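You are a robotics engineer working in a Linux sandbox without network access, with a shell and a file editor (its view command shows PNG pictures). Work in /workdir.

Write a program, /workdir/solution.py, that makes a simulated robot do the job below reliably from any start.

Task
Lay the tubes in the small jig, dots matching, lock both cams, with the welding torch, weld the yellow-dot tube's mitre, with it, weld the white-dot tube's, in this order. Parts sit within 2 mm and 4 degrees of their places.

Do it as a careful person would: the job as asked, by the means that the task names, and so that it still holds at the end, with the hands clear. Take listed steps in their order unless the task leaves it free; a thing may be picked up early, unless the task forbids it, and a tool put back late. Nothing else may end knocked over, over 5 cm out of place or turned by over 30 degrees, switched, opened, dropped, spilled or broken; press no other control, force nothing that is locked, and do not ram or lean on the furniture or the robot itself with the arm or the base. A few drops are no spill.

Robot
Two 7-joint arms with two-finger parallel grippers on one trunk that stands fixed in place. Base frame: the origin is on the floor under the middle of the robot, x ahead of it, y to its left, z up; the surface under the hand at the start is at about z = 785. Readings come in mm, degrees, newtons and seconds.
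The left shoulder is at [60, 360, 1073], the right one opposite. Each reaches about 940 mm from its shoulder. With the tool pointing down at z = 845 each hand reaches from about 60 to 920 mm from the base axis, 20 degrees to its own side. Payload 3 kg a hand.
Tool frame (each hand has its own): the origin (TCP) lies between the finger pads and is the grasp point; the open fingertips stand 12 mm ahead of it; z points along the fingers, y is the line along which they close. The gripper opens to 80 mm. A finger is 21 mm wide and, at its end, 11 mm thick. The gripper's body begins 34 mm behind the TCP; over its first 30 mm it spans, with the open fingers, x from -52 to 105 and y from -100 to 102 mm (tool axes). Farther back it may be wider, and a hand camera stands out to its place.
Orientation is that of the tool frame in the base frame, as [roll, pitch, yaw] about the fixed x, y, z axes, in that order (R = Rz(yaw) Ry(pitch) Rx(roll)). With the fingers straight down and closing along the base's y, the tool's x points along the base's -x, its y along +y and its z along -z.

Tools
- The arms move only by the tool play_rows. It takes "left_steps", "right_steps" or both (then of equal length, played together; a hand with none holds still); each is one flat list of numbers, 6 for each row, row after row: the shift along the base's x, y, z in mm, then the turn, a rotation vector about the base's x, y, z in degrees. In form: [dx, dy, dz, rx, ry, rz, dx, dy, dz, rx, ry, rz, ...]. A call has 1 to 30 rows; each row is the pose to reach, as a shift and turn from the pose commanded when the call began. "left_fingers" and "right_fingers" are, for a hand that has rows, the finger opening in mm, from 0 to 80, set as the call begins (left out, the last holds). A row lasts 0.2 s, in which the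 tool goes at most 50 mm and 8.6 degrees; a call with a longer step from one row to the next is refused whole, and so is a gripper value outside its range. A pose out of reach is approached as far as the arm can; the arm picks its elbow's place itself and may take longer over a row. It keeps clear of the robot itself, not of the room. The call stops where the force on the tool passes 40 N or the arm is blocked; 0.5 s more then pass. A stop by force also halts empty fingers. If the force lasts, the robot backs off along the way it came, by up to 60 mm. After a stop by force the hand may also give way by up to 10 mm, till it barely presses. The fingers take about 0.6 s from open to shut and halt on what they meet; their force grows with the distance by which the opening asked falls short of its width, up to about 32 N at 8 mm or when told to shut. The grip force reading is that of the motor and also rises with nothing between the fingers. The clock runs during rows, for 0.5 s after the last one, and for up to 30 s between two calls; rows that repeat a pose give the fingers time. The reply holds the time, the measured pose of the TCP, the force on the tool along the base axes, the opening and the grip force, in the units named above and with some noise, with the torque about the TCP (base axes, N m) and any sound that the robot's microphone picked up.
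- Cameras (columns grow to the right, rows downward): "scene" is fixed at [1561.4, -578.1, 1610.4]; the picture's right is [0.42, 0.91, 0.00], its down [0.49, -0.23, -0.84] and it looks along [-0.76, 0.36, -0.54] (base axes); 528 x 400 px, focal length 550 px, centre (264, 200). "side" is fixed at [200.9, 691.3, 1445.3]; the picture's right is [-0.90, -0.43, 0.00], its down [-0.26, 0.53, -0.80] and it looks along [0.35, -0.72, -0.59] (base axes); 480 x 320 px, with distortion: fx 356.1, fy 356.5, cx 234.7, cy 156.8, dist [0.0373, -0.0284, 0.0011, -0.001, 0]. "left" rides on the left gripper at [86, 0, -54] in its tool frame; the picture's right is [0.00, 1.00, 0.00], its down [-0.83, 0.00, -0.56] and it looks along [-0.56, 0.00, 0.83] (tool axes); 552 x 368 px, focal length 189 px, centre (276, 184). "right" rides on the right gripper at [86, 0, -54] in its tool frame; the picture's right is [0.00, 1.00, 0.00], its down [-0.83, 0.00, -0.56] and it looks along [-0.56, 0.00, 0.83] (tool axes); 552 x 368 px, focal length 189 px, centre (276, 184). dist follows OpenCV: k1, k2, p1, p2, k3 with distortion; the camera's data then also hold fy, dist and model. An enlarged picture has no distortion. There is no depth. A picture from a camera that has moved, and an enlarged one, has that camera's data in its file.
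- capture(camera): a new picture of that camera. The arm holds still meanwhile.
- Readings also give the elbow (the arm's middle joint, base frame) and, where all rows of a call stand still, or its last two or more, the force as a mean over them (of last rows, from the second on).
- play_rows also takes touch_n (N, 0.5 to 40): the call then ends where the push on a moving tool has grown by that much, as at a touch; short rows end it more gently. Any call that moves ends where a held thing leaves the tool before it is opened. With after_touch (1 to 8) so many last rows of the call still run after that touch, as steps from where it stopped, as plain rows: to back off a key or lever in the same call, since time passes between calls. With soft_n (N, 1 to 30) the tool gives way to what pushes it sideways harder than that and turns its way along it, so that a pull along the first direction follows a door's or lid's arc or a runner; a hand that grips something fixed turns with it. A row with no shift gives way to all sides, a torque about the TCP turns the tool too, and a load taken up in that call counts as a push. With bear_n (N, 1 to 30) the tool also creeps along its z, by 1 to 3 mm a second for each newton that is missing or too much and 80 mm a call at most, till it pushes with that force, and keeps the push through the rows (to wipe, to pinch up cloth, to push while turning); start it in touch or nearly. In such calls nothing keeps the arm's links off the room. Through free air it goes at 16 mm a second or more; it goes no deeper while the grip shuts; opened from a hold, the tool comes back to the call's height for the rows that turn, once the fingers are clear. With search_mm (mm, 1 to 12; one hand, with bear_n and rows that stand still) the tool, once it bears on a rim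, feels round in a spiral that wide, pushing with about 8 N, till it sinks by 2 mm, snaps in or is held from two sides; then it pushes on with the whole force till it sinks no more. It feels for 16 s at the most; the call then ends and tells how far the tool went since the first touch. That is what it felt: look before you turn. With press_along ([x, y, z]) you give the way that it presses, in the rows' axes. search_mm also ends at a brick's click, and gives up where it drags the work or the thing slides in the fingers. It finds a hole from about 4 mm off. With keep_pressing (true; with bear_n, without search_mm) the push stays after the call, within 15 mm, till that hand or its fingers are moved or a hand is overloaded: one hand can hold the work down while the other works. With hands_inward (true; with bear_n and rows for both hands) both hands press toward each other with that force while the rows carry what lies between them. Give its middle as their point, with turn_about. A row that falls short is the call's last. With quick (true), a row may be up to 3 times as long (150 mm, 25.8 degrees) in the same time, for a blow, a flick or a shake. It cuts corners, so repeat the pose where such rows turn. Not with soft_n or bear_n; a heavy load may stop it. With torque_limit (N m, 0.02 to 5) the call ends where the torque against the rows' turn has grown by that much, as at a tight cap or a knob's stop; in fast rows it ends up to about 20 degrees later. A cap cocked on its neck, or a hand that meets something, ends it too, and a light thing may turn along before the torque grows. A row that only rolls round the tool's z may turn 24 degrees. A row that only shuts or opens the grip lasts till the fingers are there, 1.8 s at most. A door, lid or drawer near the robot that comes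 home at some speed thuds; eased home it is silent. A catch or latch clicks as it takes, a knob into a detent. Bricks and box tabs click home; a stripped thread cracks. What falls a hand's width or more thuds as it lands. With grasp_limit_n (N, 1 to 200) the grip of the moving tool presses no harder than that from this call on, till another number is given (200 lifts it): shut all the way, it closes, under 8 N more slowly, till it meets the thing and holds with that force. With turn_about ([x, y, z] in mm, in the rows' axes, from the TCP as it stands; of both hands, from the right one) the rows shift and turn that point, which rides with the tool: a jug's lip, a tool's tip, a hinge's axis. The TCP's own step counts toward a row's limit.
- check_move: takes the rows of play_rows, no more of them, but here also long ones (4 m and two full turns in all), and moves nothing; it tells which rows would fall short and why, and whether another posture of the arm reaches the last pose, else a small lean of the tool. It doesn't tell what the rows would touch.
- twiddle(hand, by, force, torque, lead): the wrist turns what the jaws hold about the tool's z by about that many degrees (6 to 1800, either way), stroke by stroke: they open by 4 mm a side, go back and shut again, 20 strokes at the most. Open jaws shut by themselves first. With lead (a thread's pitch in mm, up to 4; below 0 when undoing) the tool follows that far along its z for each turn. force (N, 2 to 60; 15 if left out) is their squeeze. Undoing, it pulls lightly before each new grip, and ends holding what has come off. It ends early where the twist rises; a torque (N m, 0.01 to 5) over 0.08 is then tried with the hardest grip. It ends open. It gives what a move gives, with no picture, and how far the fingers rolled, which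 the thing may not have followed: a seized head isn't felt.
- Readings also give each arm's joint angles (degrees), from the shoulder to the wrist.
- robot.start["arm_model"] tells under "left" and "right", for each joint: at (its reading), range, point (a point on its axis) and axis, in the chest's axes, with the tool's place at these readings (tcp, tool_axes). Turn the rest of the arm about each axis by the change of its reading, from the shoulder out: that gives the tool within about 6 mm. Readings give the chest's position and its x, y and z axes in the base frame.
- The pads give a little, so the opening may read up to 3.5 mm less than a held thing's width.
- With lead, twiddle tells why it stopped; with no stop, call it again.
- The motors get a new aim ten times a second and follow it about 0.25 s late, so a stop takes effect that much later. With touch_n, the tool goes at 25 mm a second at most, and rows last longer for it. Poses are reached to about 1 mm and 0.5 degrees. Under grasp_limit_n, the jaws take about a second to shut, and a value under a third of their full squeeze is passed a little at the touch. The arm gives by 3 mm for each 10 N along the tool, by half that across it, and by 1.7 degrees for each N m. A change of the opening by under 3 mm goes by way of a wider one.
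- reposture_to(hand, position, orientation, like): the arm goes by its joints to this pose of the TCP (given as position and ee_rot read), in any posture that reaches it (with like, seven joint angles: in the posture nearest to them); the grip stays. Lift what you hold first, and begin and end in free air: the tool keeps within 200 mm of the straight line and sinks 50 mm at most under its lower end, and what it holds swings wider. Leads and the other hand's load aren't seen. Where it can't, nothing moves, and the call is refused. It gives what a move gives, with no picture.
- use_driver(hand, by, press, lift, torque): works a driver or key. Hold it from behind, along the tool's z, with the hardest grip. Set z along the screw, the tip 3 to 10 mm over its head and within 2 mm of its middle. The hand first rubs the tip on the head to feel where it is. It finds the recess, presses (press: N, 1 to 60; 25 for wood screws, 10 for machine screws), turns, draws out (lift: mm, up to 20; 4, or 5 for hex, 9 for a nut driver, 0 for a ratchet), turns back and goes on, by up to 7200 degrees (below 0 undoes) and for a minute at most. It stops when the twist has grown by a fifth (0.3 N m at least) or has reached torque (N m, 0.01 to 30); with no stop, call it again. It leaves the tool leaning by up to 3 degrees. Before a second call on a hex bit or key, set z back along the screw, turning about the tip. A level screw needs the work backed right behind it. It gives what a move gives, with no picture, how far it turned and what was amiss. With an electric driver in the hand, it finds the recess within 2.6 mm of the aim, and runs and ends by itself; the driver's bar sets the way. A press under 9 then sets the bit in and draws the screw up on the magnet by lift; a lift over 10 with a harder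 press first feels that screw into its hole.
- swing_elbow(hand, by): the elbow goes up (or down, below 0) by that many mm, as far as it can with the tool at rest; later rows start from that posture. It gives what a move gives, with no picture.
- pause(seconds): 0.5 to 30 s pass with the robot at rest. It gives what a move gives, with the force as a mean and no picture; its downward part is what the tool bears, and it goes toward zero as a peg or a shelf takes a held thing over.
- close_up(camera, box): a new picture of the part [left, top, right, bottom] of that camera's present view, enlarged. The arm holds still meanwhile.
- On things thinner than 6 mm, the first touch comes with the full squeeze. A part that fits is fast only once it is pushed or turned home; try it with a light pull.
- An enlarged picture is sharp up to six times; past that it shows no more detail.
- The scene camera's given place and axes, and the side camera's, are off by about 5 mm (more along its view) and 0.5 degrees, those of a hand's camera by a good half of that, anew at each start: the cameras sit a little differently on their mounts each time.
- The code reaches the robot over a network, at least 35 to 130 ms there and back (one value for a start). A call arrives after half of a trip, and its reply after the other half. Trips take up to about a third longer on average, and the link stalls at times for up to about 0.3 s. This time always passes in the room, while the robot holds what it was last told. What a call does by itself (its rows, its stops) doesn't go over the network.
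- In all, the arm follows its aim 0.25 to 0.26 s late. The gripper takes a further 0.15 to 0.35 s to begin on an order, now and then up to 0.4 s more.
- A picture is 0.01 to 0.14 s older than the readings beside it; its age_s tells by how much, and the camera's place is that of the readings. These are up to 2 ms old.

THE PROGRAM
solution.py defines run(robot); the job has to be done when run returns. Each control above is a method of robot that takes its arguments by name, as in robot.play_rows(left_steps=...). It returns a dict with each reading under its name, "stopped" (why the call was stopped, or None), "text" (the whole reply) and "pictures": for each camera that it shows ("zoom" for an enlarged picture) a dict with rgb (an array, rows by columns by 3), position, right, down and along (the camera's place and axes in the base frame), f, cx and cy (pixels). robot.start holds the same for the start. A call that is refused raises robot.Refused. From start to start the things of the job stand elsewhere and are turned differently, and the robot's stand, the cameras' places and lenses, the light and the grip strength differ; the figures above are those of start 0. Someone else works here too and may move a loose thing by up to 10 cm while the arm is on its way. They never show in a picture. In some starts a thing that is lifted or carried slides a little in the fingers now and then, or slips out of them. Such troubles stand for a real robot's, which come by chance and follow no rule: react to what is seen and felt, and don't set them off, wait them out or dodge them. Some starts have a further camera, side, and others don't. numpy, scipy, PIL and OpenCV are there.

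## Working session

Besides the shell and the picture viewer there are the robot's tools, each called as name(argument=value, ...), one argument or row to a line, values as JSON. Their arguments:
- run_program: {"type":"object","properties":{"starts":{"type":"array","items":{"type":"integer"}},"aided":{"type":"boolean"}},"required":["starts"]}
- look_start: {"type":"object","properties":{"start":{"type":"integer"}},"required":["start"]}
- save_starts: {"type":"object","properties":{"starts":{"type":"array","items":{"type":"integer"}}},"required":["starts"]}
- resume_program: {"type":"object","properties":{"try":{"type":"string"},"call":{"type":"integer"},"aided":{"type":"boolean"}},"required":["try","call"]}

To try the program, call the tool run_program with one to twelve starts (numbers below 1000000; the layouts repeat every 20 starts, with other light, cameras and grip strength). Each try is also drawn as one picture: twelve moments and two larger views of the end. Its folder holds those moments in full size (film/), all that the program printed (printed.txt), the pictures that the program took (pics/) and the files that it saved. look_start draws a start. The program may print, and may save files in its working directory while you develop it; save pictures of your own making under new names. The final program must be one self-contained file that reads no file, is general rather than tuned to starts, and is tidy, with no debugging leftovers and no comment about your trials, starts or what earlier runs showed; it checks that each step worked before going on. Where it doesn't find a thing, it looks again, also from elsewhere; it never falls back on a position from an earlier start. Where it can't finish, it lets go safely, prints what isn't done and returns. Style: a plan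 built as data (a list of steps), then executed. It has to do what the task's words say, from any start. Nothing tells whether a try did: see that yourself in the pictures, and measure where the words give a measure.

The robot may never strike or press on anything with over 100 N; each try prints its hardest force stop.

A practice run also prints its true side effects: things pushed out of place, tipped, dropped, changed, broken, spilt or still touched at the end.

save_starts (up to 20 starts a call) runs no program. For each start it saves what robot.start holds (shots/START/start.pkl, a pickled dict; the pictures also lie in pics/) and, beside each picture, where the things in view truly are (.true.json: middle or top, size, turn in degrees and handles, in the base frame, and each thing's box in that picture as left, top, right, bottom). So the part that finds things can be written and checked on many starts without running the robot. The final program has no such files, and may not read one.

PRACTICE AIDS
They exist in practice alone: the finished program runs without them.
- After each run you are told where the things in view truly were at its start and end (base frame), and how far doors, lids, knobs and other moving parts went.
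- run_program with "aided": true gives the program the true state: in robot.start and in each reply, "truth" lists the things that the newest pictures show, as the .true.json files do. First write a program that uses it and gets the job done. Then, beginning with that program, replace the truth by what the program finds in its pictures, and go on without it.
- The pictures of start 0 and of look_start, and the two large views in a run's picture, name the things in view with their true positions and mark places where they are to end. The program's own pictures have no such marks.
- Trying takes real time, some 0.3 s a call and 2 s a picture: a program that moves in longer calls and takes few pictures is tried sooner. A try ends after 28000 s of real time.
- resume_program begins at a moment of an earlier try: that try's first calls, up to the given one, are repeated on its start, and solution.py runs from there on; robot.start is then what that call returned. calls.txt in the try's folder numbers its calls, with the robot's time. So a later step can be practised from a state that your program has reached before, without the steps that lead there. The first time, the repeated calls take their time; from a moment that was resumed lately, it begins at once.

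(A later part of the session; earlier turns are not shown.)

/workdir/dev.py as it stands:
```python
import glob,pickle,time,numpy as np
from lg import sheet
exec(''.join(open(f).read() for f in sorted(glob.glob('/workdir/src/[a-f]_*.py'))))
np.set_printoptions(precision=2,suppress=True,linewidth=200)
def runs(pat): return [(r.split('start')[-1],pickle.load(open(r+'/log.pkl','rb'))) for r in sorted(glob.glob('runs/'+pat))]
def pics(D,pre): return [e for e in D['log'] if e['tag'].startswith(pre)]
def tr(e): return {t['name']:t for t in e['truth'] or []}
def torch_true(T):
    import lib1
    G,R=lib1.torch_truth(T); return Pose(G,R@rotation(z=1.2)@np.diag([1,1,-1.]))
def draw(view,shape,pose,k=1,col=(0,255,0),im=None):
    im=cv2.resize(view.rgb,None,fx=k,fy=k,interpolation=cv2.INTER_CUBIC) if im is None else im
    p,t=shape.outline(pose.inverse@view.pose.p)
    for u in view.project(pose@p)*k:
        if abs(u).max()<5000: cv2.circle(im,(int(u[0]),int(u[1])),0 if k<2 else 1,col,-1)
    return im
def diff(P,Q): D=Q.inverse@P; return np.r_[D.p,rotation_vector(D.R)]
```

```bash
cd /workdir && cat src/e_torch.py src/g_arms.py; cat hook.py; cat lw.py
```

```text
# ---------------------------------------------------------------- the torch

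class Rods:
    """Round bodies, each a chain of (x, y, radius) in the plane z = 0, with rims that show as edges."""

    def __init__(self, chains, rims=(), spacing=3.0):
        rows = []
        for chain in chains:
            for start, end in zip(np.array(chain[:-1]), np.array(chain[1:])):
                length = norm(end[:2] - start[:2])
                count = max(1, round(length / spacing))
                rows += [np.r_[start + (end - start) * (k + 0.5) / count, (end - start) / length]
                         for k in range(count)]
        x, y, self.radii, dx, dy, self.tapers = np.array(rows).T
        self.centres, self.axes = np.c_[x, y, 0 * x], np.c_[dx, dy, 0 * x]
        rows = []
        for (x, y, radius), facing in rims:
            axis = np.r_[facing, 0.0]
            for angle in range(0, 360, 20):
                spoke = rotation(*(unit(axis) * angle))[:, 2]
                rows.append(([x, y, 0] + radius * spoke, np.cross(unit(axis), spoke), spoke, axis))
        self.rims = np.moveaxis(np.array(rows), 1, 0)

    def outline(self, eye):
        """Points and directions of the silhouette and the rims as they show from `eye`."""
        sight = eye - self.centres
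        side = np.cross(self.axes, sight)
        offside = np.linalg.norm(side, axis=1, keepdims=True)
        toward = np.cross(side, self.axes) / offside
        lean = np.clip((self.radii + self.tapers * (sight * self.axes).sum(1))[:, None] / offside, -1, 1)
        normals = [lean * toward + sign * np.sqrt(1 - lean ** 2) * side / offside for sign in (1, -1)]
        points, tangents, spokes, ends = self.rims
        sight = unit(eye - points)
        shown = np.maximum((sight * spokes).sum(1), (sight * ends).sum(1)) > 0.1
        return (np.vstack([self.centres + n * self.radii[:, None] for n in normals] + [points[shown]]),
                np.vstack([self.axes + n * self.tapers[:, None] for n in normals] + [tangents[shown]]))


# The torch's frame: the origin is the handle's middle, x points to the cable, y to the trigger.
BEND = 50.0
NOZZLE_AXIS = rotation(z=-BEND) @ [-1.0, 0.0, 0.0]
WIRE_TIP = np.array([-254.6, 84.7, 0.0])
HANDLE_RADIUS = 18.5
SCREW = np.array([-59.7, 0.0, -HANDLE_RADIUS])
SCREW_RADIUS = 2.3


def on_nozzle(behind_tip, radius):
    return (*(WIRE_TIP - behind_tip * NOZZLE_AXIS)[:2], radius)


HANDLE_RODS = [[(-85, 0, 10.5), (-76, 0, 16), (-45, 0, 18), (-25, 0, 16.3), (45, 0, 16.6), (62, 0, 18)],
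               [(-62, 26, 4.3), (-16, 26, 4.3)], [(-97, 0, 9.3), (-85, 0, 9.3)]]
HANDLE_RIMS = [((-97, 0, 9.3), (-1, 0)), ((-85, 0, 9.5), (1e-3, 0)), ((-14, 26, 3.5), (1, 0))]
NECK_ROD = ([(-98, 0, 6.8)]
            + [(-166 - 38 * np.sin(a), 38 - 38 * np.cos(a), 6.8) for a in np.radians(np.arange(0, 51, 10))]
            + [on_nozzle(70, 6.8)])
NOZZLE_ROD = [on_nozzle(63, 9.5), on_nozzle(26.8, 9.5), on_nozzle(10.8, 7)]
NOZZLE_RIMS = [(on_nozzle(10.8, 7), NOZZLE_AXIS[:2]), (on_nozzle(64.3, 9.5), 1e-3 * NOZZLE_AXIS[:2])]
HANDLE = Rods(HANDLE_RODS, HANDLE_RIMS)
TORCH = Rods(HANDLE_RODS + [NECK_ROD, NOZZLE_ROD], HANDLE_RIMS + NOZZLE_RIMS)
SWAN_NECK = Rods([NECK_ROD[1:], NOZZLE_ROD], NOZZLE_RIMS)
NOZZLE = Rods([NOZZLE_ROD], NOZZLE_RIMS, spacing=1.5)
TRIGGER_MIDDLE = np.array([-40.0, 25.0, 0.0])


def search_torch(views, centre, half_x, half_y):
    """Pose and match of the torch lying on the table, found by way of its red trigger."""
    step = 2.0
    grid = plane_grid([centre[0], centre[1], TABLE_Z + HANDLE_RADIUS], half_x, half_y, step)
    red = sum(tint(view.sample(view.rgb, grid), 'red') for view in views)
    red = np.maximum(cv2.GaussianBlur(red, (0, 0), 1) - cv2.GaussianBlur(red, (0, 0), 6) - 8, 0)
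    coarse, fine = ([Edges(view, blur) for view in views] for blur in (1.8, 1.0))
    found = []
    for index in peaks(cv2.GaussianBlur(red, (0, 0), 6), 8, 15):
        turns = [Pose(grid[index], rotation(z=yaw) @ rotation(x=side)) @ Pose(-TRIGGER_MIDDLE)
                 for yaw in range(0, 360, 3) for side in (0, 180)]
        for pose in sorted(turns, key=lambda pose: -match(coarse, TORCH, pose))[:2]:
            found.append(fit(coarse, TORCH, pose, (7, 4, 0, 0, 0, 3), rounds=6))
    found = [fit(fine, TORCH, pose, (3, 1.5, 0, 2, 0.3, 1)) for pose, _ in best(found, 3)]
    return max(found, key=lambda item: item[1], default=(None, 0.0))


def sight_nozzle(views, pose, grip):
    """The held torch's pose near `pose`, having turned about the point `grip`; None if its nozzle doesn't show."""
    coarse, medium, fine = ([Edges(view, blur) for view in views] for blur in (6.0, 3.0, 1.5))
    spread = np.array([2.5, 0, 0, 2, 1.5, 1.2])
    guesses = [pose @ Pose(grip, rotation(y=twist)) @ Pose(-grip) for twist in (0, -4, 4)]
    found = [fit(coarse, SWAN_NECK, guess, spread, grip) for guess in guesses]
    found = [fit(medium, SWAN_NECK, guess, 0.4 * spread, grip) for guess, _ in found]
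    pose, _ = fit(fine, NOZZLE, best(found, 1)[0][0], 0.15 * spread, grip)
    return pose if min(match([edges], NOZZLE, pose) for edges in fine) > 0.3 else None


def find_screw(view):
    """Where the bright screw head on the held torch's dark handle is, from its place and size; or None."""
    grey = view.rgb.mean(2).astype(np.float32)
    shade, found = np.log(grey + 10), []
    for radius in (6.5, 8, 10, 12.5, 15.5, 19):
        blobs = cv2.GaussianBlur(shade, (0, 0), 0.5 * radius) - cv2.GaussianBlur(shade, (0, 0), radius)
        for row, column in np.add(peaks(blobs[40:290, 230:322], 3, 15), [40, 230]):
            reach = int(1.7 * radius)
            dy, dx = np.mgrid[-reach:reach + 1, -reach:reach + 1]
            patch, spread = grey[row + dy, column + dx], np.hypot(dx, dy) / radius
            ring = patch[(spread > 1.35) & (spread < 1.7)]
            dark, bright = np.median(ring), np.median(patch[spread < 0.7])
            cover = np.clip(2 * (patch - dark) / max(bright - dark, 1) - 0.5, 0, 1) * (spread < 1.5)
            if bright < 1.2 * np.percentile(ring, 95) + 5:
                continue
            offsets = np.c_[dx.ravel(), dy.ravel()]
            moments = np.cov(offsets.T, aweights=cover.ravel() + 1e-9, ddof=0)
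            across, down = 2 * np.sqrt(np.diag(moments))
            if 0.5 < down / across < 1.3 and cover.sum() > 0.93 * np.pi * across * down:
                pixel = np.average(offsets, 0, cover.ravel()) + [column + 0.5, row + 0.5]
                ray = view.rays(pixel)
                depth = SCREW_RADIUS * view.f / (across - 0.6) / (ray @ view.pose.R[:, 2])
                found.append((np.log(bright / (dark + 5)) - abs(np.log(across / radius)), view.pose.p + depth * ray))
    return max(found, key=lambda item: item[0], default=(0, None))[1]


# ---------------------------------------------------------------- the arms

class Setback(Exception):
    """A step could not be done."""


MAX_ROWS = 30
CLEAR_Z = TABLE_Z + 120.0
WRIST = np.array([0.0, 0.0, -207.0])


def viewpoint(target, distance, yaw, slant, above):
    """Tool pose whose camera sees `target` `slant` degrees off the vertical and `above` its own axis."""
    R = rotation(z=yaw) @ rotation(y=CAMERA_PITCH - slant - above) @ DOWN
    sight = rotation(z=yaw) @ rotation(y=-slant) @ [0.0, 0.0, -1.0]
    return Pose(target - distance * sight - R @ CAMERA_IN_TOOL.p, R)


class Rig:
    """The robot and its latest readings."""

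    def __init__(self, robot):
        self.robot, self.readings = robot, robot.start
        self.left, self.right = Hand(self, 'left'), Hand(self, 'right')

    def play(self, paths, **options):
        """Run one call along {hand: poses}; False if it was stopped."""
        for hand, poses in paths.items():
            now = hand.pose
            rows = [np.r_[pose.p - now.p, rotation_vector(pose.R @ now.R.T)] for pose in poses]
            options[hand.side + '_steps'] = np.concatenate(rows).tolist()
        self.readings = self.robot.play_rows(**options)
        return not self.readings['stopped']


class Hand:
    """One arm with its gripper and camera."""

    def __init__(self, rig, side):
        self.rig, self.side, self.sign = rig, side, 1 if side == 'left' else -1
        self.shoulder = np.array(rig.readings['chest position']) + [60.0, 360.0 * self.sign, 0.0]
        self.mount = np.zeros(7)

    def reading(self, name):
        return self.rig.readings[f'{self.side}_{name}']

    @property
    def pose(self):
        turn = Rotation.from_euler('xyz', self.reading('ee_rot'), degrees=True)
        return Pose(self.reading('position'), turn.as_matrix())

    @property
    def gap(self):
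        return self.reading('finger_gap')

    def azimuth(self, point):
        return bearing(point - self.shoulder)

    def wrist_roll(self, pose):
        """About what the last joint reads at a pose, within the turn that it can make."""
        return wrap(self.sign * (bearing(pose.R[:, 1]) - 90 - self.azimuth(pose.p)) + 45) - 45

    def wrist_strain(self, pose):
        """How far, in degrees, the last joint is from the middle of its range at a pose."""
        return abs(self.wrist_roll(pose) + 45)

    def spare_reach(self, pose):
        """How far, in mm, the arm is from being stretched at a pose."""
        wrist = pose @ WRIST - self.shoulder
        along = wrist @ pose.R[:, 2]
        return 719.0 - np.hypot(along, norm(wrist - along * pose.R[:, 2]) - 88.0)

    def route(self, goals, speed, turn):
        """Rows through the goals, easing into each, the way round that the wrist allows."""
        start, rows = self.pose, []
        joint = self.reading('joint angles')[6]
        roll = joint + wrap(self.wrist_roll(start) - joint)
        for goal in goals:
            spin = wrap(bearing(goal.R[:, 1]) - bearing(start.R[:, 1]))
            roll += self.sign * (spin - self.azimuth(goal.p) + self.azimuth(start.p))
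            if abs(spin) > 30:
                unwind = 360 * round((self.wrist_roll(goal) - roll) / 360)
                roll, spin = roll + unwind, spin + self.sign * unwind
            tilt = rotation_vector(rotation(z=-spin) @ goal.R @ start.R.T)
            count = int(1.5 * max(norm(goal.p - start.p) / speed, (abs(spin) + norm(tilt)) / turn)) + 1
            for t in np.arange(1, count + 1) / count:
                s = t * t * (3 - 2 * t)
                rows.append(Pose(start.p + s * (goal.p - start.p),
                                 rotation(z=s * spin) @ rotation(*(s * tilt)) @ start.R))
            start = goal
        return rows

    def follow(self, rows, fingers=None, **options):
        """Play any number of rows; False if they were stopped or the arm fell well short."""
        if fingers is not None:
            options[self.side + '_fingers'] = fingers
        calls = -(-len(rows) // MAX_ROWS)
        size = -(-len(rows) // calls)
        for first in range(0, len(rows), size):
            chunk = rows[first:first + size]
            distance, angle = self.pose.gap_to(chunk[0])
            if distance > 49 or angle > 8.5:
                chunk = (self.route(chunk[:1], 45, 8) + chunk[1:])[:MAX_ROWS]
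            if not self.rig.play({self: chunk}, **options) or not self.is_at(chunk[-1], 15, 8):
                return False
        return True

    def is_at(self, pose, distance, angle):
        return all(np.less(self.pose.gap_to(pose), (distance, angle)))

    def move(self, *goals, speed=45.0, turn=8.0, exact=False, **options):
        """Go through the goals in straight lines; False if the hand didn't get there."""
        arrived = self.follow(self.route(goals, speed, turn) + [goals[-1]], **options)
        for _ in range(2 if exact else 0):
            if arrived and not self.is_at(goals[-1], 0.4, 0.2):
                arrived = self.follow([goals[-1]] * 2, **options)
        return arrived

    def feel_toward(self, goal, force, step=3.0):
        """Go slowly toward a pose till something is touched; returns the distance left."""
        start = self.pose
        count = int(norm(goal.p - start.p) / step) + 1
        self.follow([Pose(start.p + (goal.p - start.p) * (k + 1) / count, goal.R) for k in range(count)],
                    touch_n=force)
        return norm(goal.p - self.pose.p)

    def set_fingers(self, opening):
        self.follow([self.pose] * 4, fingers=opening)

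    def travel(self, goal, **options):
        """Take the empty hand to a pose, passing over what stands on the table."""
        start = self.pose
        stops = [pose.at_height(CLEAR_Z) for pose in (start, goal) if pose.p[2] < CLEAR_Z - 5]
        arrived = self.move(*stops, goal, **options)
        if self.rig.readings['stopped']:
            raise Setback(f'the {self.side} arm met something on its way')
        return arrived

    def reposture(self, goal, wrist):
        """Reach a pose by way of the joints, elbow on top and the last three near `wrist`; False if refused."""
        like = [-self.sign * self.azimuth(goal @ WRIST), 20, 0, 110, *wrist]
        try:
            self.rig.readings = self.rig.robot.reposture_to(
                hand=self.side, position=goal.p.tolist(), like=like,
                orientation=Rotation.from_matrix(goal.R).as_euler('xyz', degrees=True).tolist())
        except self.rig.robot.Refused:
            return False
        return True

    def straighten(self, goal):
        """Reach a pose high up, fingers down, in the arm's plain posture; False if refused."""
        self.move(self.pose.at_height(max(self.pose.p[2], goal.p[2])))
        return self.reposture(goal, [0, 55, self.wrist_roll(goal)])

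    def untwist(self):
        """Bring the arm back to its plain posture if the shoulder or the forearm has wound up."""
        _, _, shoulder, _, forearm, _, _ = self.reading('joint angles')
        if abs(shoulder) > 60 or abs(forearm) > 100:
            self.straighten(self.pose.at_height(max(self.pose.p[2], CLEAR_Z + 100)))

    def raise_elbow(self):
        """Swing the elbow back up if it has sunk to the side."""
        if abs(self.reading('joint angles')[2]) > 55:
            self.rig.readings = self.rig.robot.swing_elbow(hand=self.side, by=150)

    def rest(self):
        self.rig.readings = self.rig.robot.pause(seconds=0.5)

    def mean_torque(self, count=6):
        """The torque on the resting tool, in its own axes."""
        total = np.zeros(3)
        for _ in range(count):
            self.rest()
            total += self.reading('ft_torque')
        return total / count @ self.pose.R

    def picture(self, around=None, radius=0.0):
        """A view from rest: the whole picture, or enlarged to a ball round a point."""
        self.rest()
        if around is None:
            return View(self.rig.robot.capture(camera=self.side)['pictures'][self.side], self.mount)
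        ball = (self.pose @ CAMERA_IN_TOOL).inverse @ (around + radius * np.vstack([np.eye(3), -np.eye(3)]))
        pixels = np.clip(ball[:, :2] / np.maximum(ball[:, 2:], 1) * 189.3 + [276, 184], 0, [552, 368])
        if np.ptp(pixels, axis=0).min() < 20:
            return self.picture()
        box = np.r_[pixels.min(0), pixels.max(0)].astype(int).tolist()
        return View(self.rig.robot.close_up(camera=self.side, box=box)['pictures']['zoom'], self.mount)

    def look(self, target, distance, yaw, slant, radius=None, above=15.0):
        """Go to a viewpoint, drawn in if it is out of reach, and take a picture."""
        goal = viewpoint(target, distance, yaw, slant, above)
        while self.spare_reach(goal) < 20:
            goal = goal.shifted(10 * unit(self.shoulder - goal.p))
        self.travel(goal)
        return self.picture(target, radius) if radius else self.picture()


# ======== development hooks ========
import pickle as _pk, sys as _sys, functools as _ft, time as _time
np.set_printoptions(precision=2,suppress=True,linewidth=200)
_STATES=[]; _LOG=[]; _ST={'stack':[]}
def _w(*a):
    with open('log.txt','a') as f: f.write(' '*len(_ST['stack'])+' '.join(_fmt(x) for x in a)+'\n')
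def _fmt(x):
    if isinstance(x,Pose): return '<%s %s>'%(np.round(x.p,1),np.round(Rotation.from_matrix(x.R).as_euler('xyz',degrees=True),1))
    if isinstance(x,(tuple,list)): return '('+' '.join(_fmt(y) for y in x)+')'
    if isinstance(x,(float,np.floating)): return '%.2f'%x
    if isinstance(x,Part): return x.colour
    if isinstance(x,Cam): return x.colour+'cam'
    if isinstance(x,(View,Job,dict)): return '.'
    return str(x)
class _Spy:
    def __init__(s,r): s.r=r; s.start=dict(r.start); s.Refused=r.Refused; s.n=0; s.last=r.start
    def __getattr__(s,k):
        def f(**a):
            s.n+=1
            _STATES.append((s.n-1,_freeze(_ST['job'])))
            try: r=getattr(s.r,k)(**a)
            except s.r.Refused as e: _w('REFUSED',k,str(e)); raise
            if k in('capture','close_up'):
                P=r['pictures'][a['camera'] if k=='capture' else 'zoom']; job=_ST['job']
                _LOG.append(dict(tag='/'.join(_ST['stack']),n=s.n,hand=a['camera'],pic=P,truth=r.get('truth'),mount=getattr(job,a['camera']).mount,jig=job.jig and (job.jig.p,job.jig.R),
                    left=(job.left.pose.p,job.left.pose.R),right=(job.right.pose.p,job.right.pose.R),held=job.torch_in_hand and (job.torch_in_hand.p,job.torch_in_hand.R)))
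                _ST['T']={t['name']:t for t in r.get('truth') or []}
                _w('#%d pic %d'%(s.n,len(_LOG)-1),a['camera'])
                if _ST['stack'][-1:] and _ST['stack'][-1].startswith('survey'): _ST.setdefault('TT',{}).update(_ST['T'])
            else:
                s.last=r
                ex=[l for l in r['text'].split('\n') if not any(l.startswith(q) for q in('clock','left_','right_','chest','left joints','right joints','stops so'))]
                if k!='pause' or ex:
                    hs=[h for h in('left','right') if h+'_steps' in a or a.get('hand')==h]
                    _w('#%d'%s.n,r['clock'],k[:4],*[(h[0],len(a.get(h+'_steps',[]))//6,r[h+'_position'],'F',r[h+'_wrist_force'],'T',np.array(r[h+'_ft_torque'])@Rotation.from_euler('xyz',r[h+'_ee_rot'],degrees=True).as_matrix(),'gap',r[h+'_finger_gap'],'q',[int(x) for x in r[h+'_joint angles']]) for h in hs],'!!' if ex else '',*ex)
            return r
        return f
def _trace(f,name):
    @_ft.wraps(f)
    def g(*a,**k):
        lab=name+''.join(':'+x.colour for x in a if isinstance(x,(Part,Cam)))
        _w('>',lab); _ST['stack'].append(lab)
        try: r=f(*a,**k)
        finally: _ST['stack'].pop()
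        ex=_ST['job'].torch_in_hand if 'track' in name or 'tip' in name else None
        _w('<',lab,r,*(['tip in hand',ex@WIRE_TIP,ex] if ex else [])); return r
    return g
_SKIP={'creep_since','stance_turn','tool_for','guide_torch','tip','holds_part','holds_torch','torch_at','seam_point','trigger_pose','lifting_path','park','twist','room','other_parts'}
_orig={}
for _k,_v in list(vars(Job).items()):
    if callable(_v) and not _k.startswith('_') and _k not in _SKIP: _orig[_v]=_trace(_v,_k); setattr(Job,_k,_orig[_v])
PLAN=[(t,_orig.get(f,f),*a) for t,f,*a in PLAN]
def _show(name):
    f=globals()[name]
    def g(*a,**k):
        r=f(*a,**k); _w('  =',name,r)
        if name in('search_fallen','search_part'):
            t=_ST.get('TT',{}).get({'red':'mitred bar'}.get(a[1].colour,a[1].name))
            if t and r: _w('   true',a[1].colour,'err',r.p-t['centre'],'tilt %.0f/%.0f'%(np.degrees(np.arccos(min(r.R[2,2],1))),t['tilt']),'q',match([Edges(v,1.2) for v in a[0]],a[1].shape,r))
            elif t and name=='search_fallen': _w('   true MISSED',t['centre'],t['tilt'])
        return r
    globals()[name]=g
for _k in('search_jig','calibrate','cable_across','search_part','search_fallen','sight_part','search_torch','cam_angle'): _show(_k)
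Hand.mean_torque=_trace(Hand.mean_torque,'mean_torque')
_init=Job.__init__
def _init2(s,robot): _ST['job']=s; _init(s,robot)
Job.__init__=_init2
_run=run
def run(robot):
    t=_time.time()
    try: _run(_Spy(robot))
    finally: _pk.dump(dict(log=_LOG,states=_STATES),open('log.pkl','wb')); _w('real s',_time.time()-t)
def _thaw(v):
    if isinstance(v,tuple) and len(v)==2 and getattr(v[1],'shape',0)==(3,3): return Pose(*v)
    if isinstance(v,set): return {p for p in PARTS if p.colour in v}
    if isinstance(v,dict): return {{p.colour:p for p in (BAR,YELLOW,WHITE)}.get(k,k):_thaw(x) for k,x in v.items()}
    return v
def _fr(v):
    if isinstance(v,Pose): return (v.p,v.R)
    if isinstance(v,set): return {k.colour for k in v}
    if isinstance(v,dict): return {getattr(k,'colour',k):_fr(x) for k,x in v.items()}
    return v
def _freeze(job):
    st={k:_fr(v) for k,v in vars(job).items() if k not in('rig','left','right') and not callable(v)}
    st['mounts']={h:getattr(job,h).mount for h in('left','right')}; return st
import sys,re
run,a,b=sys.argv[1],int(sys.argv[2]),int(sys.argv[3]); on=False
for l in open(f'runs/{run}/log.txt'):
    t=l.strip(); m=re.match(r'#(\d+)',t)
    if m: on=a<=int(m.group(1))<=b
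    if on and not t.startswith('> track_torch') and not re.match(r'#\d+ pic',t):
        t=re.sub(r'(\.\d)0\b',r'\1',t); t=re.sub(r' +',' ',t)
        if '-q' not in sys.argv: t=re.sub(r' q \([^)]*\)','',t)
        print(t[:260])
```

```bash
cd /workdir && python3 lw.py 063_start216 255 362 | cut -c1-230
```

```text
< track_torch True tip in hand [255.51 -88.96 75.26] <[12.2 -0.4 5. ] [ -0.3 16.1 179.1]>
> better_stance:yellow
< better_stance:yellow [13.79 45.39 -1.03]
#258 474.4 play (r 3 (626.9 -78.9 1105.0) F (0.8 -0.5 -6.6) T [0.01 0. 0.31] gap 35.1)
< track_torch True tip in hand [255.53 -88.94 75.23] <[12.2 -0.4 5. ] [ -0.3 16.1 179.1]>
> mean_torque
< mean_torque [0.02 0.02 0.25]
< track_torch True tip in hand [255.51 -88.96 75.26] <[12.2 -0.4 5. ] [ -0.3 16.1 179.1]>
> better_stance:yellow
< better_stance:yellow [15.28 46.54 -3.55]
#269 485.1 play (r 3 (623.2 -65.0 1110.7) F (0.6 -0.4 -7.1) T [ 0.03 -0.1 0.26] gap 35.1)
< track_torch True tip in hand [255.53 -88.95 75.22] <[12.2 -0.4 5. ] [ -0.3 16.1 179.1]>
> mean_torque
< mean_torque [ 0.03 -0.06 0.29]
< track_torch True tip in hand [255.57 -88.76 75.3 ] <[12.2 -0.3 5. ] [ -0.3 16.1 179.1]>
< hover:yellow True
> measure_tip
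#280 498.1 play (l 16 (358.6 34.8 1079.2) F (0.1 0.1 0.0) T [ 0.03 -0.01 0.04] gap 30.5)
#283 502.7 play (l 13 (495.9 112.3 1080.3) F (-0.1 0.6 0.6) T [-0.02 0. 0.01] gap 30.5)
< track_torch True tip in hand [255.58 -88.55 75.51] <[12.2 -0.3 5.1] [ -0.3 16.1 179.2]>
< measure_tip True tip in hand [261.99 -87.63 55.35] <[13.5 -0.3 4.4] [ -2.1 12.2 179.4]>
> weld_runs:yellow
#288 508.1 play (r 6 (610.0 -53.7 1085.2) F (0.0 -0.1 -6.9) T [ 0.05 -0.03 0.27] gap 35.1)
> face_torch
#289 509.7 play (l 5 (541.5 204.4 1077.2) F (1.1 -0.1 0.0) T [ 0.04 0.01 -0.02] gap 70.5)
#290 512.0 repo (l 0 (544.1 204.7 1077.4) F (-0.5 -0.7 -1.1) T [ 0.02 0.02 -0.03] gap 70.5)
#291 514.9 play (l 11 (573.4 -2.5 1059.2) F (-0.3 -0.6 -0.6) T [-0.03 0.02 -0.03] gap 70.5)
< face_torch True
#292 517.7 play (l 11 (580.7 -51.2 1055.8) F (0.2 0.5 0.8) T [-0.01 0.01 0. ] gap 70.5)
> line_up:yellow
< track_torch True tip in hand [262.05 -87.49 55.27] <[13.5 -0.2 4.4] [ -2.1 12.2 179.4]>
#295 521.7 play (l 11 (578.1 -54.4 1046.1) F (0.9 1.1 -1.3) T [-0.03 -0.05 -0.02] gap 70.7) (r 11 (609.3 -54.0 1073.6) F (-1.6 -1.4 -6.2) T [ 0.03 -0.03 0.34] gap 35.1)
< track_torch True tip in hand [262.05 -87.34 55.46] <[13.5 -0.2 4.4] [ -2.1 12.3 179.4]>
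#298 525.2 play (l 8 (577.3 -53.3 1047.7) F (2.8 -0.4 -0.5) T [-0.02 0.01 -0.01] gap 70.9) (r 8 (611.3 -54.4 1072.7) F (-1.7 0.0 -5.8) T [ 0.01 -0.04 0.37] gap 35.1)
< track_torch False tip in hand [254.47 -86.04 82.82] <[12.2 -0.1 5.7] [ -0.1 17.7 179.7]>
< line_up:yellow False
#301 527.5 play (l 2 (579.8 -53.1 1045.4) F (0.9 -1.0 -0.9) T [-0.01 0.01 -0.01] gap 70.5)
> back_away
#302 530.9 play (l 14 (544.3 203.8 1066.9) F (-0.5 0.9 0.2) T [ 0.04 -0. 0.01] gap 70.3)
#303 531.9 play (l 2 (544.4 203.8 1066.9) F (-0.1 -0.6 -0.2) T [-0.01 -0. -0.02] gap 70.3)
#304 534.8 repo (l 0 (544.8 203.4 1067.3) F (-0.7 -0.3 0.0) T [0.01 0.02 0.03] gap 70.3)
< back_away None
#305 538.8 play (r 17 (610.7 -224.4 1123.9) F (-0.4 0.0 -7.1) T [-0. 0.1 0.23] gap 35.1)
< weld_runs:yellow False
> take_torch
< take_torch None
> hover:yellow
< track_torch True tip in hand [256.84 -82.8 78.47] <[12.4 0.2 5.4] [ -0. 16.7 -179.6]>
> better_stance:yellow
< better_stance:yellow [12. 44. 2.]
#308 542.5 play (r 9 (637.4 -96.2 1093.5) F (0.3 0.4 -6.3) T [0.06 0.07 0.22] gap 35.1)
< track_torch False tip in hand [261.11 -82.12 62.13] <[12.5 0.2 3.9] [ 0.1 13.2 -179.5]>
> mean_torque
< mean_torque [0.04 0.06 0.19]
< track_torch True tip in hand [261.25 -82.17 61.45] <[12.5 0.2 3.8] [ 0.1 13. -179.5]>
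> better_stance:yellow
< better_stance:yellow [13.79 45.39 -1.03]
#319 553.1 play (r 4 (632.3 -62.6 1106.0) F (-0.3 -0.3 -6.6) T [ 0.01 -0.03 0.22] gap 35.1)
< track_torch True tip in hand [261.24 -82.13 61.54] <[12.5 0.2 3.8] [ 0.1 13.1 -179.5]>
> mean_torque
< mean_torque [ 0.04 -0.04 0.25]
< track_torch True tip in hand [261.28 -82. 61.54] <[12.5 0.2 3.8] [ 0.1 13.1 -179.4]>
< hover:yellow True
> measure_tip
#330 564.9 play (l 10 (357.9 37.8 1080.9) F (-0.3 0.1 -0.9) T [ 0.02 -0.02 0.02] gap 70.3)
#333 569.3 play (l 13 (494.9 116.0 1083.3) F (-1.0 -0.5 -0.1) T [ 0.01 -0.02 0.02] gap 70.3)
< track_torch True tip in hand [261.23 -81.85 61.93] <[12.5 0.2 3.9] [ 0.1 13.1 -179.4]>
< measure_tip True tip in hand [266.04 -81.32 43.4 ] <[13.6 0.3 3.3] [ -2.2 9.8 -179.3]>
> weld_runs:yellow
#338 574.7 play (r 6 (621.8 -55.4 1077.7) F (-0.9 -0.8 -6.3) T [0.07 0.01 0.21] gap 35.1)
> face_torch
#339 576.4 play (l 5 (566.1 201.3 1068.8) F (0.0 -1.3 -0.3) T [ 0.01 0.01 -0.01] gap 70.3)
#340 578.7 repo (l 0 (565.4 204.4 1069.5) F (-1.0 0.4 -0.1) T [-0.03 0.02 -0.01] gap 70.3)
#341 581.4 play (l 10 (585.3 -3.4 1052.8) F (0.3 0.2 -0.2) T [-0.02 -0.01 -0.01] gap 70.3)
< face_torch True
#342 584.2 play (l 11 (592.1 -54.9 1049.3) F (-0.3 -0.1 0.5) T [-0. -0.03 -0. ] gap 70.3)
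> line_up:yellow
< track_torch True tip in hand [266.06 -81.23 43.44] <[13.6 0.3 3.3] [ -2.2 9.8 -179.3]>
#345 588.3 play (l 11 (587.3 -52.9 1041.6) F (-0.3 -0.3 0.9) T [-0.02 0.04 -0.03] gap 70.3) (r 11 (619.7 -55.4 1068.3) F (0.2 -0.1 -7.1) T [0.04 0. 0.25] gap 35.1)
< track_torch True tip in hand [266.06 -81.21 43.51] <[13.6 0.3 3.3] [ -2.2 9.8 -179.3]>
#348 591.8 play (l 8 (587.1 -53.1 1043.7) F (2.0 -0.3 -1.6) T [ 0.04 -0. 0.03] gap 71.0) (r 8 (621.1 -54.7 1068.1) F (-2.9 0.6 -5.4) T [ 0.02 -0.01 0.32] gap 35.1)
< track_torch True tip in hand [266.05 -81.12 43.73] <[13.6 0.3 3.3] [ -2.2 9.9 -179.3]>
#351 595.2 play (l 8 (588.0 -55.3 1040.1) F (0.2 -0.1 -0.3) T [-0.01 0. -0.02] gap 70.5) (r 8 (621.2 -55.8 1067.4) F (0.5 0.2 -5.5) T [0.05 0.03 0.23] gap 35.1)
< track_torch True tip in hand [266.05 -81.12 43.72] <[13.6 0.3 3.3] [ -2.2 9.9 -179.3]>
< line_up:yellow True
> weld_run:yellow
#354 603.1 play (l 30 (614.2 -29.4 1041.4) F (0.0 0.4 -0.2) T [-0.02 -0. -0. ] gap 70.4) (r 30 (645.0 -33.4 1067.5) F (-0.1 -0.3 -6.4) T [0.08 0.01 0.2 ] gap 35.1) !! heard: click
< weld_run:yellow None
> line_up:yellow
< track_torch True tip in hand [265.57 -79.52 49.18] <[13.5 0.5 3.8] [ -2.2 11. -178.9]>
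#357 608.6 play (l 18 (594.0 -56.0 1039.9) F (0.7 0.9 -0.7) T [ 0.02 -0.03 -0.01] gap 70.4) (r 18 (627.0 -57.7 1066.2) F (-1.3 -0.3 -6.0) T [0.05 0.04 0.2 ] gap 35.1)
< track_torch True tip in hand [265.6 -79.42 49.14] <[13.5 0.5 3.8] [ -2.2 11. -178.9]>
< line_up:yellow True
> weld_run:yellow
#360 613.1 play (l 13 (610.0 -38.2 1037.9) F (0.5 -0.7 0.5) T [ 0. -0. 0.03] gap 70.4) (r 13 (642.8 -42.1 1067.0) F (-0.1 -0.1 -6.1) T [0.06 0.06 0.18] gap 35.1) !! heard: click
< weld_run:yellow None
#361 614.2 play (l 2 (612.5 -37.8 1035.2) F (0.1 -0.5 -1.0) T [-0.01 -0.01 0.03] gap 70.4)
> back_away
#362 617.8 play (l 15 (587.0 219.9 1055.0) F (-0.3 -0.4 -0.2) T [-0.04 -0.01 -0.06] gap 70.4)
```

```bash
cd /workdir && python3 lw.py 063_start216 362 530 | grep -v '^> mean\|^> better' | cut -c1-200; cat t44.py
```

```text
#362 617.8 play (l 15 (587.0 219.9 1055.0) F (-0.3 -0.4 -0.2) T [-0.04 -0.01 -0.06] gap 70.4)
#363 618.8 play (l 2 (587.1 219.7 1054.8) F (-0.1 -0.4 -0.8) T [-0.02 -0.03 0.04] gap 70.4)
#364 621.6 repo (l 0 (587.2 219.9 1055.4) F (-0.4 -0.7 -0.1) T [ 0.01 -0. 0.04] gap 70.4)
< back_away None
#365 625.6 play (r 17 (644.1 -211.8 1116.6) F (-0.4 0.4 -6.5) T [-0.02 0.09 0.24] gap 35.1)
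< weld_runs:yellow True
> bare_stretches:yellow
#366 628.2 play (l 10 (497.3 -6.4 971.3) F (-0.7 0.7 0.1) T [0. 0. 0.01] gap 70.4)
#369 631.8 play (l 9 (491.3 -29.1 972.9) F (0.0 0.1 -0.1) T [-0.01 0. 0.03] gap 70.4)
#372 635.1 play (l 7 (493.9 123.9 1053.5) F (0.5 0.2 1.1) T [ 0.01 -0.02 0.03] gap 70.4)
< bare_stretches:yellow ((0.5 2.3) (5.5 33.3))
> take_torch
< take_torch None
> hover:yellow
< track_torch True tip in hand [268.18 -79.15 32.85] <[13.8 0.5 2.3] [ -2.1 7.6 -178.9]>
< better_stance:yellow [12. 44. 2.]
#375 639.1 play (r 11 (637.8 -50.1 1099.9) F (-0.7 0.1 -5.6) T [0.04 0.01 0.2 ] gap 35.1)
< track_torch False tip in hand [265. -79.3 44.43] <[12.3 0.4 2.3] [ 0.2 9.5 -178.9]>
< mean_torque [ 0.05 -0.01 0.25]
< track_torch True tip in hand [264.97 -79.21 44.77] <[12.3 0.5 2.3] [ 0.2 9.5 -178.9]>
< better_stance:yellow [12.74 44.57 0.75]
#386 649.2 play (r 2 (637.1 -56.1 1102.1) F (0.3 -0.4 -6.8) T [ 0.08 -0.03 0.26] gap 35.1)
< track_torch True tip in hand [264.94 -79.17 44.97] <[12.3 0.5 2.3] [ 0.2 9.6 -178.8]>
< mean_torque [ 0.05 -0.02 0.26]
< track_torch True tip in hand [264.91 -79.09 45.31] <[12.3 0.5 2.4] [ 0.2 9.6 -178.8]>
< better_stance:yellow [13.36 45.05 -0.3 ]
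#397 659.4 play (r 2 (634.9 -49.8 1104.2) F (0.9 -0.4 -6.6) T [ 0.02 -0.05 0.28] gap 35.1)
< track_torch True tip in hand [264.9 -79.07 45.41] <[12.3 0.5 2.4] [ 0.2 9.7 -178.8]>
< mean_torque [ 0.05 -0.04 0.27]
< track_torch True tip in hand [264.88 -78.98 45.68] <[12.3 0.5 2.4] [ 0.2 9.7 -178.8]>
< hover:yellow True
> measure_tip
#408 670.9 play (l 9 (355.8 34.2 1079.7) F (0.6 -0.3 -0.1) T [-0.01 0.01 -0.01] gap 70.4)
#411 675.3 play (l 13 (497.0 119.5 1080.2) F (-0.1 0.8 0.1) T [ 0. 0.01 -0. ] gap 70.4)
< track_torch True tip in hand [264.77 -78.86 46.51] <[12.3 0.5 2.5] [ 0.2 9.9 -178.8]>
< measure_tip True tip in hand [269.12 -78.47 25.93] <[13.8 0.6 1.8] [ -2.2 6.2 -178.7]>
> weld_runs:yellow
#416 680.9 play (r 6 (621.7 -41.7 1078.7) F (-0.4 -0.5 -6.8) T [ 0.07 -0. 0.23] gap 35.1)
> face_torch
#417 682.6 play (l 5 (553.8 213.9 1064.8) F (-0.5 0.5 0.0) T [0. 0. 0.] gap 70.4)
#418 685.0 repo (l 0 (556.0 215.6 1062.8) F (-0.5 0.5 -0.9) T [-0.03 -0.05 0.01] gap 70.4)
#419 687.8 play (l 11 (585.7 4.9 1053.5) F (-0.1 0.3 0.0) T [-0. -0.02 0.01] gap 70.4)
< face_torch True
#420 690.5 play (l 10 (590.3 -40.2 1049.6) F (-0.4 -0.7 1.0) T [-0. 0.02 0.01] gap 70.4)
> line_up:yellow
< track_torch True tip in hand [269.1 -78.38 26.41] <[13.8 0.6 1.8] [ -2.2 6.3 -178.7]>
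#423 694.5 play (l 11 (589.2 -43.8 1041.9) F (0.9 -0.7 -1.5) T [ 0.02 0.04 -0.05] gap 71.0) (r 11 (623.2 -44.9 1066.7) F (-0.2 0.1 -4.6) T [ 0.08 -0.03 0.28] gap 35.1)
< track_torch True tip in hand [269.09 -78.34 26.59] <[13.8 0.6 1.8] [ -2.2 6.3 -178.7]>
#426 698.1 play (l 8 (588.9 -45.6 1040.4) F (1.7 0.8 -0.6) T [-0.03 0.03 -0. ] gap 71.0) (r 8 (623.6 -43.1 1066.4) F (-1.0 -1.4 -5.6) T [0.06 0. 0.28] gap 35.1)
< track_torch False tip in hand [265.69 -78.92 43.3 ] <[12.7 0.5 2.3] [ 0.2 9.2 -178.8]>
< line_up:yellow False
#429 700.4 play (l 2 (590.8 -45.8 1038.9) F (0.7 -0.7 0.1) T [ 0. -0.04 -0.01] gap 70.4)
> back_away
#430 703.8 play (l 14 (555.3 211.0 1050.0) F (-0.5 -0.1 -0.1) T [-0.06 -0.01 0.01] gap 70.4)
#431 704.8 play (l 2 (555.4 210.8 1050.0) F (0.4 0.1 0.3) T [ 0. -0. 0.01] gap 70.4)
#432 707.7 repo (l 0 (555.7 211.1 1049.8) F (0.6 -0.4 -0.3) T [-0.03 0.02 0.03] gap 70.4)
< back_away None
#433 711.7 play (r 17 (621.7 -213.2 1117.2) F (-0.1 -0.2 -6.7) T [-0.02 0.08 0.21] gap 35.1)
< weld_runs:yellow False
> put_torch_back
#434 714.9 play (l 13 (538.7 438.7 1054.8) F (-0.6 -0.6 0.0) T [-0.01 0. 0.01] gap 70.4)
#435 721.0 play (r 27 (571.7 -184.3 1059.2) F (-0.7 0.2 -5.8) T [ 0.14 0.04 -0.1 ] gap 35.1)
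#436 727.0 play (r 27 (571.3 -184.9 1003.1) F (-1.1 0.2 -5.7) T [ 0.16 -0.02 -0.25] gap 35.1)
#437 733.0 play (r 27 (573.0 -185.3 861.4) F (-0.4 0.0 -5.9) T [-0.05 -0.02 -0.08] gap 35.1)
#438 736.2 play (r 13 (571.3 -183.3 805.3) F (1.8 0.4 5.2) T [ 0.01 0.06 -0. ] gap 35.1)
#439 738.9 play (r 4 (571.3 -183.3 805.5) F (-0.7 -0.1 -0.4) T [0.04 0.02 0.01] gap 60.0)
#440 741.1 play (r 8 (570.6 -183.5 900.6) F (-0.5 0.1 -0.4) T [-0. -0.03 0.05] gap 60.0)
< put_torch_back None
> take_torch
> pick_torch
#441 742.1 play (l 2 (540.7 441.8 1054.9) F (0.3 0.3 0.7) T [ 0.01 0.01 -0.02] gap 70.4)
> find_torch
#442 744.7 play (r 10 (551.4 -260.9 1135.7) F (0.1 0.4 0.0) T [ 0. 0.03 -0.07] gap 60.0)
= search_torch (<[ 559.9 -192.8 803.5] [-179.8 -0.5 39.3]> 0.57)
< find_torch <[ 559.9 -192.8 803.5] [-179.8 -0.5 39.3]>
#445 751.3 play (r 12 (568.8 -187.3 856.4) F (0.5 0.1 0.9) T [ 0.01 -0.04 -0.07] gap 60.0)
#448 753.8 play (r 2 (572.4 -183.6 837.2) F (-0.1 0.1 0.5) T [ 0.01 -0.02 0.01] gap 60.0)
#449 756.1 play (r 8 (571.7 -182.7 802.8) F (-0.7 -0.2 -0.3) T [ 0.01 0.01 -0.02] gap 60.0)
#450 758.1 play (r 4 (571.7 -182.8 802.6) F (0.3 -0.8 -0.1) T [-0.02 0.04 0.02] gap 35.0)
#451 764.0 play (r 26 (570.2 -183.0 974.6) F (-0.6 0.4 -5.1) T [ 0.17 0.06 -0.25] gap 35.0)
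#452 769.8 play (r 26 (572.7 -183.1 1028.3) F (-0.5 -0.2 -3.9) T [ 0.15 0.09 -0.1 ] gap 35.0)
#453 775.6 play (r 26 (571.9 -183.0 1132.7) F (0.7 -0.2 -6.4) T [-0.01 0.06 0.21] gap 35.0)
< pick_torch None
< take_torch None
> hover:yellow
< track_torch False tip in hand [264.18 -89.42 40.02] <[13.9 -0.4 2.2] [ -0.1 8.6 179. ]>
< better_stance:yellow [12. 44. 2.]
#456 779.5 play (r 10 (632.5 -59.1 1106.6) F (-0.2 0.6 -6.5) T [ 0.06 -0. 0.22] gap 35.0)
#457 781.1 swin (r 0 (631.8 -58.8 1105.9) F (0.0 0.2 -6.3) T [ 0.02 -0.01 0.24] gap 35.0) !! right hand out of reach, approached as far as the arm can: row 1
< track_torch True tip in hand [264.25 -89.31 39.78] <[13.9 -0.4 2.2] [ -0.1 8.5 179. ]>
< mean_torque [ 0.04 -0.01 0.23]
< track_torch True tip in hand [264.28 -89.25 39.73] <[13.9 -0.4 2.2] [ -0.1 8.5 179.1]>
< better_stance:yellow [12.68 44.53 0.85]
#468 791.2 play (r 2 (628.1 -51.7 1109.7) F (0.5 -0.9 -7.3) T [ 0.02 -0. 0.28] gap 35.0)
< track_torch True tip in hand [264.29 -89.23 39.74] <[13.9 -0.4 2.2] [ -0.1 8.5 179.1]>
< mean_torque [ 0.04 -0.03 0.25]
< track_torch True tip in hand [264.27 -89.16 39.97] <[13.9 -0.4 2.2] [ -0.2 8.6 179.1]>
< hover:yellow True
> measure_tip
#479 804.2 play (l 16 (358.5 37.3 1081.0) F (0.2 0.8 -0.1) T [-0.02 0.01 0.01] gap 70.4)
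#482 808.6 play (l 13 (497.1 117.8 1079.1) F (0.2 -0.5 0.7) T [-0.02 0.03 -0.01] gap 70.4)
< track_torch True tip in hand [264.26 -89.12 40.11] <[13.9 -0.4 2.2] [ -0.2 8.6 179.1]>
< measure_tip True tip in hand [266.75 -85.8 33.85] <[14.5 -0.2 1.8] [ 0.3 7.1 179.8]>
> weld_runs:yellow
#487 814.2 play (r 6 (619.3 -58.9 1079.3) F (1.5 -0.3 -6.9) T [ 0.06 -0.02 0.24] gap 35.0)
> face_torch
#488 815.8 play (l 5 (556.7 200.5 1079.4) F (0.8 -0.2 1.0) T [-0.03 -0.02 -0.01] gap 70.4)
#489 818.3 repo (l 0 (555.6 198.7 1078.0) F (0.0 -0.1 -0.6) T [-0.03 -0.01 0.03] gap 70.4)
#490 820.9 play (l 10 (581.5 -9.7 1054.4) F (-0.1 0.5 0.0) T [-0.03 0.01 -0.01] gap 70.4)
< face_torch True
#491 823.5 play (l 10 (591.0 -57.0 1051.1) F (-0.8 1.0 -0.4) T [0. 0.01 0.01] gap 70.4)
> line_up:yellow
< track_torch True tip in hand [266.79 -85.69 33.79] <[14.5 -0.2 1.8] [ 0.3 7.1 179.8]>
#494 827.6 play (l 11 (585.1 -57.8 1041.7) F (2.5 -0.7 0.1) T [-0.03 0. 0.05] gap 70.9) (r 11 (618.2 -59.9 1068.5) F (-2.0 -1.2 -5.9) T [0.03 0.02 0.3 ] gap 35.0)
< track_torch True tip in hand [266.84 -85.6 33.66] <[14.5 -0.2 1.8] [ 0.3 7.1 179.8]>
#497 831.2 play (l 8 (586.1 -58.1 1043.0) F (1.4 1.7 -1.2) T [-0.08 -0.03 -0.03] gap 70.7) (r 8 (619.4 -58.3 1070.2) F (-0.6 -1.8 -4.2) T [0.05 0.02 0.29] gap 35.0)
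< track_torch True tip in hand [266.87 -85.54 33.57] <[14.5 -0.2 1.8] [ 0.3 7.1 179.9]>
< line_up:yellow True
> weld_run:yellow
#500 833.9 play (l 4 (589.2 -55.7 1042.5) F (0.0 -0.2 0.2) T [-0.02 0.01 -0.01] gap 70.2) (r 4 (621.7 -57.5 1070.1) F (-0.5 1.1 -6.4) T [ 0.07 -0.01 0.22] gap 35.0) !! heard: click
< weld_run:yellow None
> line_up:yellow
< track_torch True tip in hand [266.88 -85.54 33.47] <[14.5 -0.2 1.8] [ 0.3 7. 179.9]>
#503 837.5 play (l 8 (589.3 -55.6 1042.1) F (0.6 0.9 -0.8) T [-0.01 0.01 -0.02] gap 70.2) (r 8 (621.5 -55.8 1069.2) F (-0.4 -0.7 -5.1) T [0.02 0.01 0.23] gap 35.0)
< track_torch True tip in hand [266.9 -85.51 33.42] <[14.5 -0.2 1.8] [ 0.3 7. 179.9]>
#506 841.0 play (l 8 (588.3 -53.4 1043.3) F (1.7 0.8 -2.4) T [-0.03 0.02 -0.04] gap 70.9) (r 8 (621.8 -54.2 1069.4) F (-1.5 -0.6 -5.1) T [0.09 0.01 0.27] gap 35.0)
< track_torch True tip in hand [266.91 -85.48 33.33] <[14.5 -0.2 1.8] [ 0.3 7. 179.9]>
#509 844.5 play (l 8 (589.1 -54.6 1043.3) F (2.7 -0.1 0.1) T [-0.03 0.01 0.03] gap 71.2) (r 8 (623.8 -54.0 1070.1) F (-3.3 -0.2 -7.0) T [0.03 0.01 0.36] gap 35.0)
< track_torch True tip in hand [266.94 -85.43 33.27] <[14.5 -0.2 1.8] [ 0.3 7. 179.9]>
#512 848.0 play (l 8 (590.5 -55.2 1040.2) F (2.5 -0.6 -1.7) T [ 0.01 -0.02 0.06] gap 70.8) (r 8 (623.2 -54.5 1067.7) F (-1.8 0.3 -6.1) T [ 0.03 -0.04 0.32] gap 35.0)
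< track_torch True tip in hand [266.95 -85.4 33.28] <[14.5 -0.2 1.8] [ 0.3 7. 179.9]>
< line_up:yellow True
> weld_run:yellow
#515 855.0 play (l 25 (610.8 -33.0 1040.1) F (-0.1 0.2 0.4) T [-0.04 0.04 -0. ] gap 70.4) (r 25 (643.7 -35.9 1067.1) F (-0.1 -0.2 -6.1) T [ 0.09 -0.03 0.18] gap 35.0) !! heard: click
< weld_run:yellow None
#516 856.0 play (l 2 (613.7 -32.5 1038.4) F (1.2 0.2 0.6) T [-0.01 -0. -0.03] gap 70.4)
> back_away
#517 859.6 play (l 15 (581.1 225.1 1064.7) F (-0.5 0.1 0.4) T [ 0.01 0.02 -0.02] gap 70.4)
#518 860.6 play (l 2 (581.1 225.0 1064.7) F (1.1 0.0 0.5) T [ 0. 0. -0.03] gap 70.4)
#519 863.5 repo (l 0 (581.4 225.1 1064.9) F (-0.1 -0.3 0.3) T [ 0.01 0.04 -0. ] gap 70.4)
< back_away None
#520 867.5 play (r 17 (643.0 -205.2 1116.2) F (-0.7 0.0 -6.0) T [-0. 0.1 0.24] gap 35.0)
< weld_runs:yellow True
> bare_stretches:yellow
#521 870.1 play (l 10 (496.1 -4.8 972.4) F (-0.2 -1.3 0.3) T [-0. -0. -0.01] gap 70.4)
#524 873.7 play (l 9 (493.6 -29.9 972.4) F (0.3 0.3 -0.3) T [0. 0.02 0.01] gap 70.4)
#527 877.0 play (l 7 (495.0 121.2 1053.4) F (0.2 0.7 -0.9) T [ 0.01 -0.03 -0. ] gap 70.4)
< bare_stretches:yellow ((7.5 20.3) (23.5 33.3))
> take_torch
< take_torch None
> hover:yellow
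< track_torch False tip in hand [270.1 -81.44 -3.24] <[14.5 0.3 -1.7] [ -0. -0.4 -179.3]>
< better_stance:yellow [12. 44. 2.]
#530 881.5 play (r 13 (634.4 -15.8 1108.5) F (-0.1 -1.2 -5.9) T [ 0.1 -0.1 0.24] gap 35.0)
from dev import *
import sys
r=glob.glob('runs/'+sys.argv[1])[0]
L=pickle.load(open(r+'/log.pkl','rb'))['log']
ims=[]
idx=[i for i,e in enumerate(L) if e['tag'].endswith('measure_tip')]
for i in idx[::2]:
    pair=L[i:i+2]; 
    nxt=[e for e in L[i+3:i+4]]
    vs=[View(e['pic'],e['mount']) for e in pair]
    t0=Pose(*pair[1]['right'])@Pose(*pair[1]['held'])
    t=sight_nozzle(vs,t0,np.array([13,0,1.5]))
    print(pair[0]['n'],pair[0]['tag'],'prior tip',t0@WIRE_TIP,'found',None if t is None else (t@WIRE_TIP,[match([Edges(v,1.5)],NOZZLE,t) for v in vs],[match([Edges(v,1.5)],SWAN_NECK,t) for v in vs]))
    if int(sys.argv[2])<=pair[0]['n']<=int(sys.argv[3]):
      for v in vs:
        im=draw(v,SWAN_NECK,t or t0,1); u=v.project((t or t0)@WIRE_TIP); cv2.circle(im,(int(u[0]),int(u[1])),2,(255,0,0),-1)
        cv2.putText(im,str(pair[0]['n']),(2,14),0,.5,(0,255,0),2); ims.append(im)
sheet(ims,2,1.3)
```

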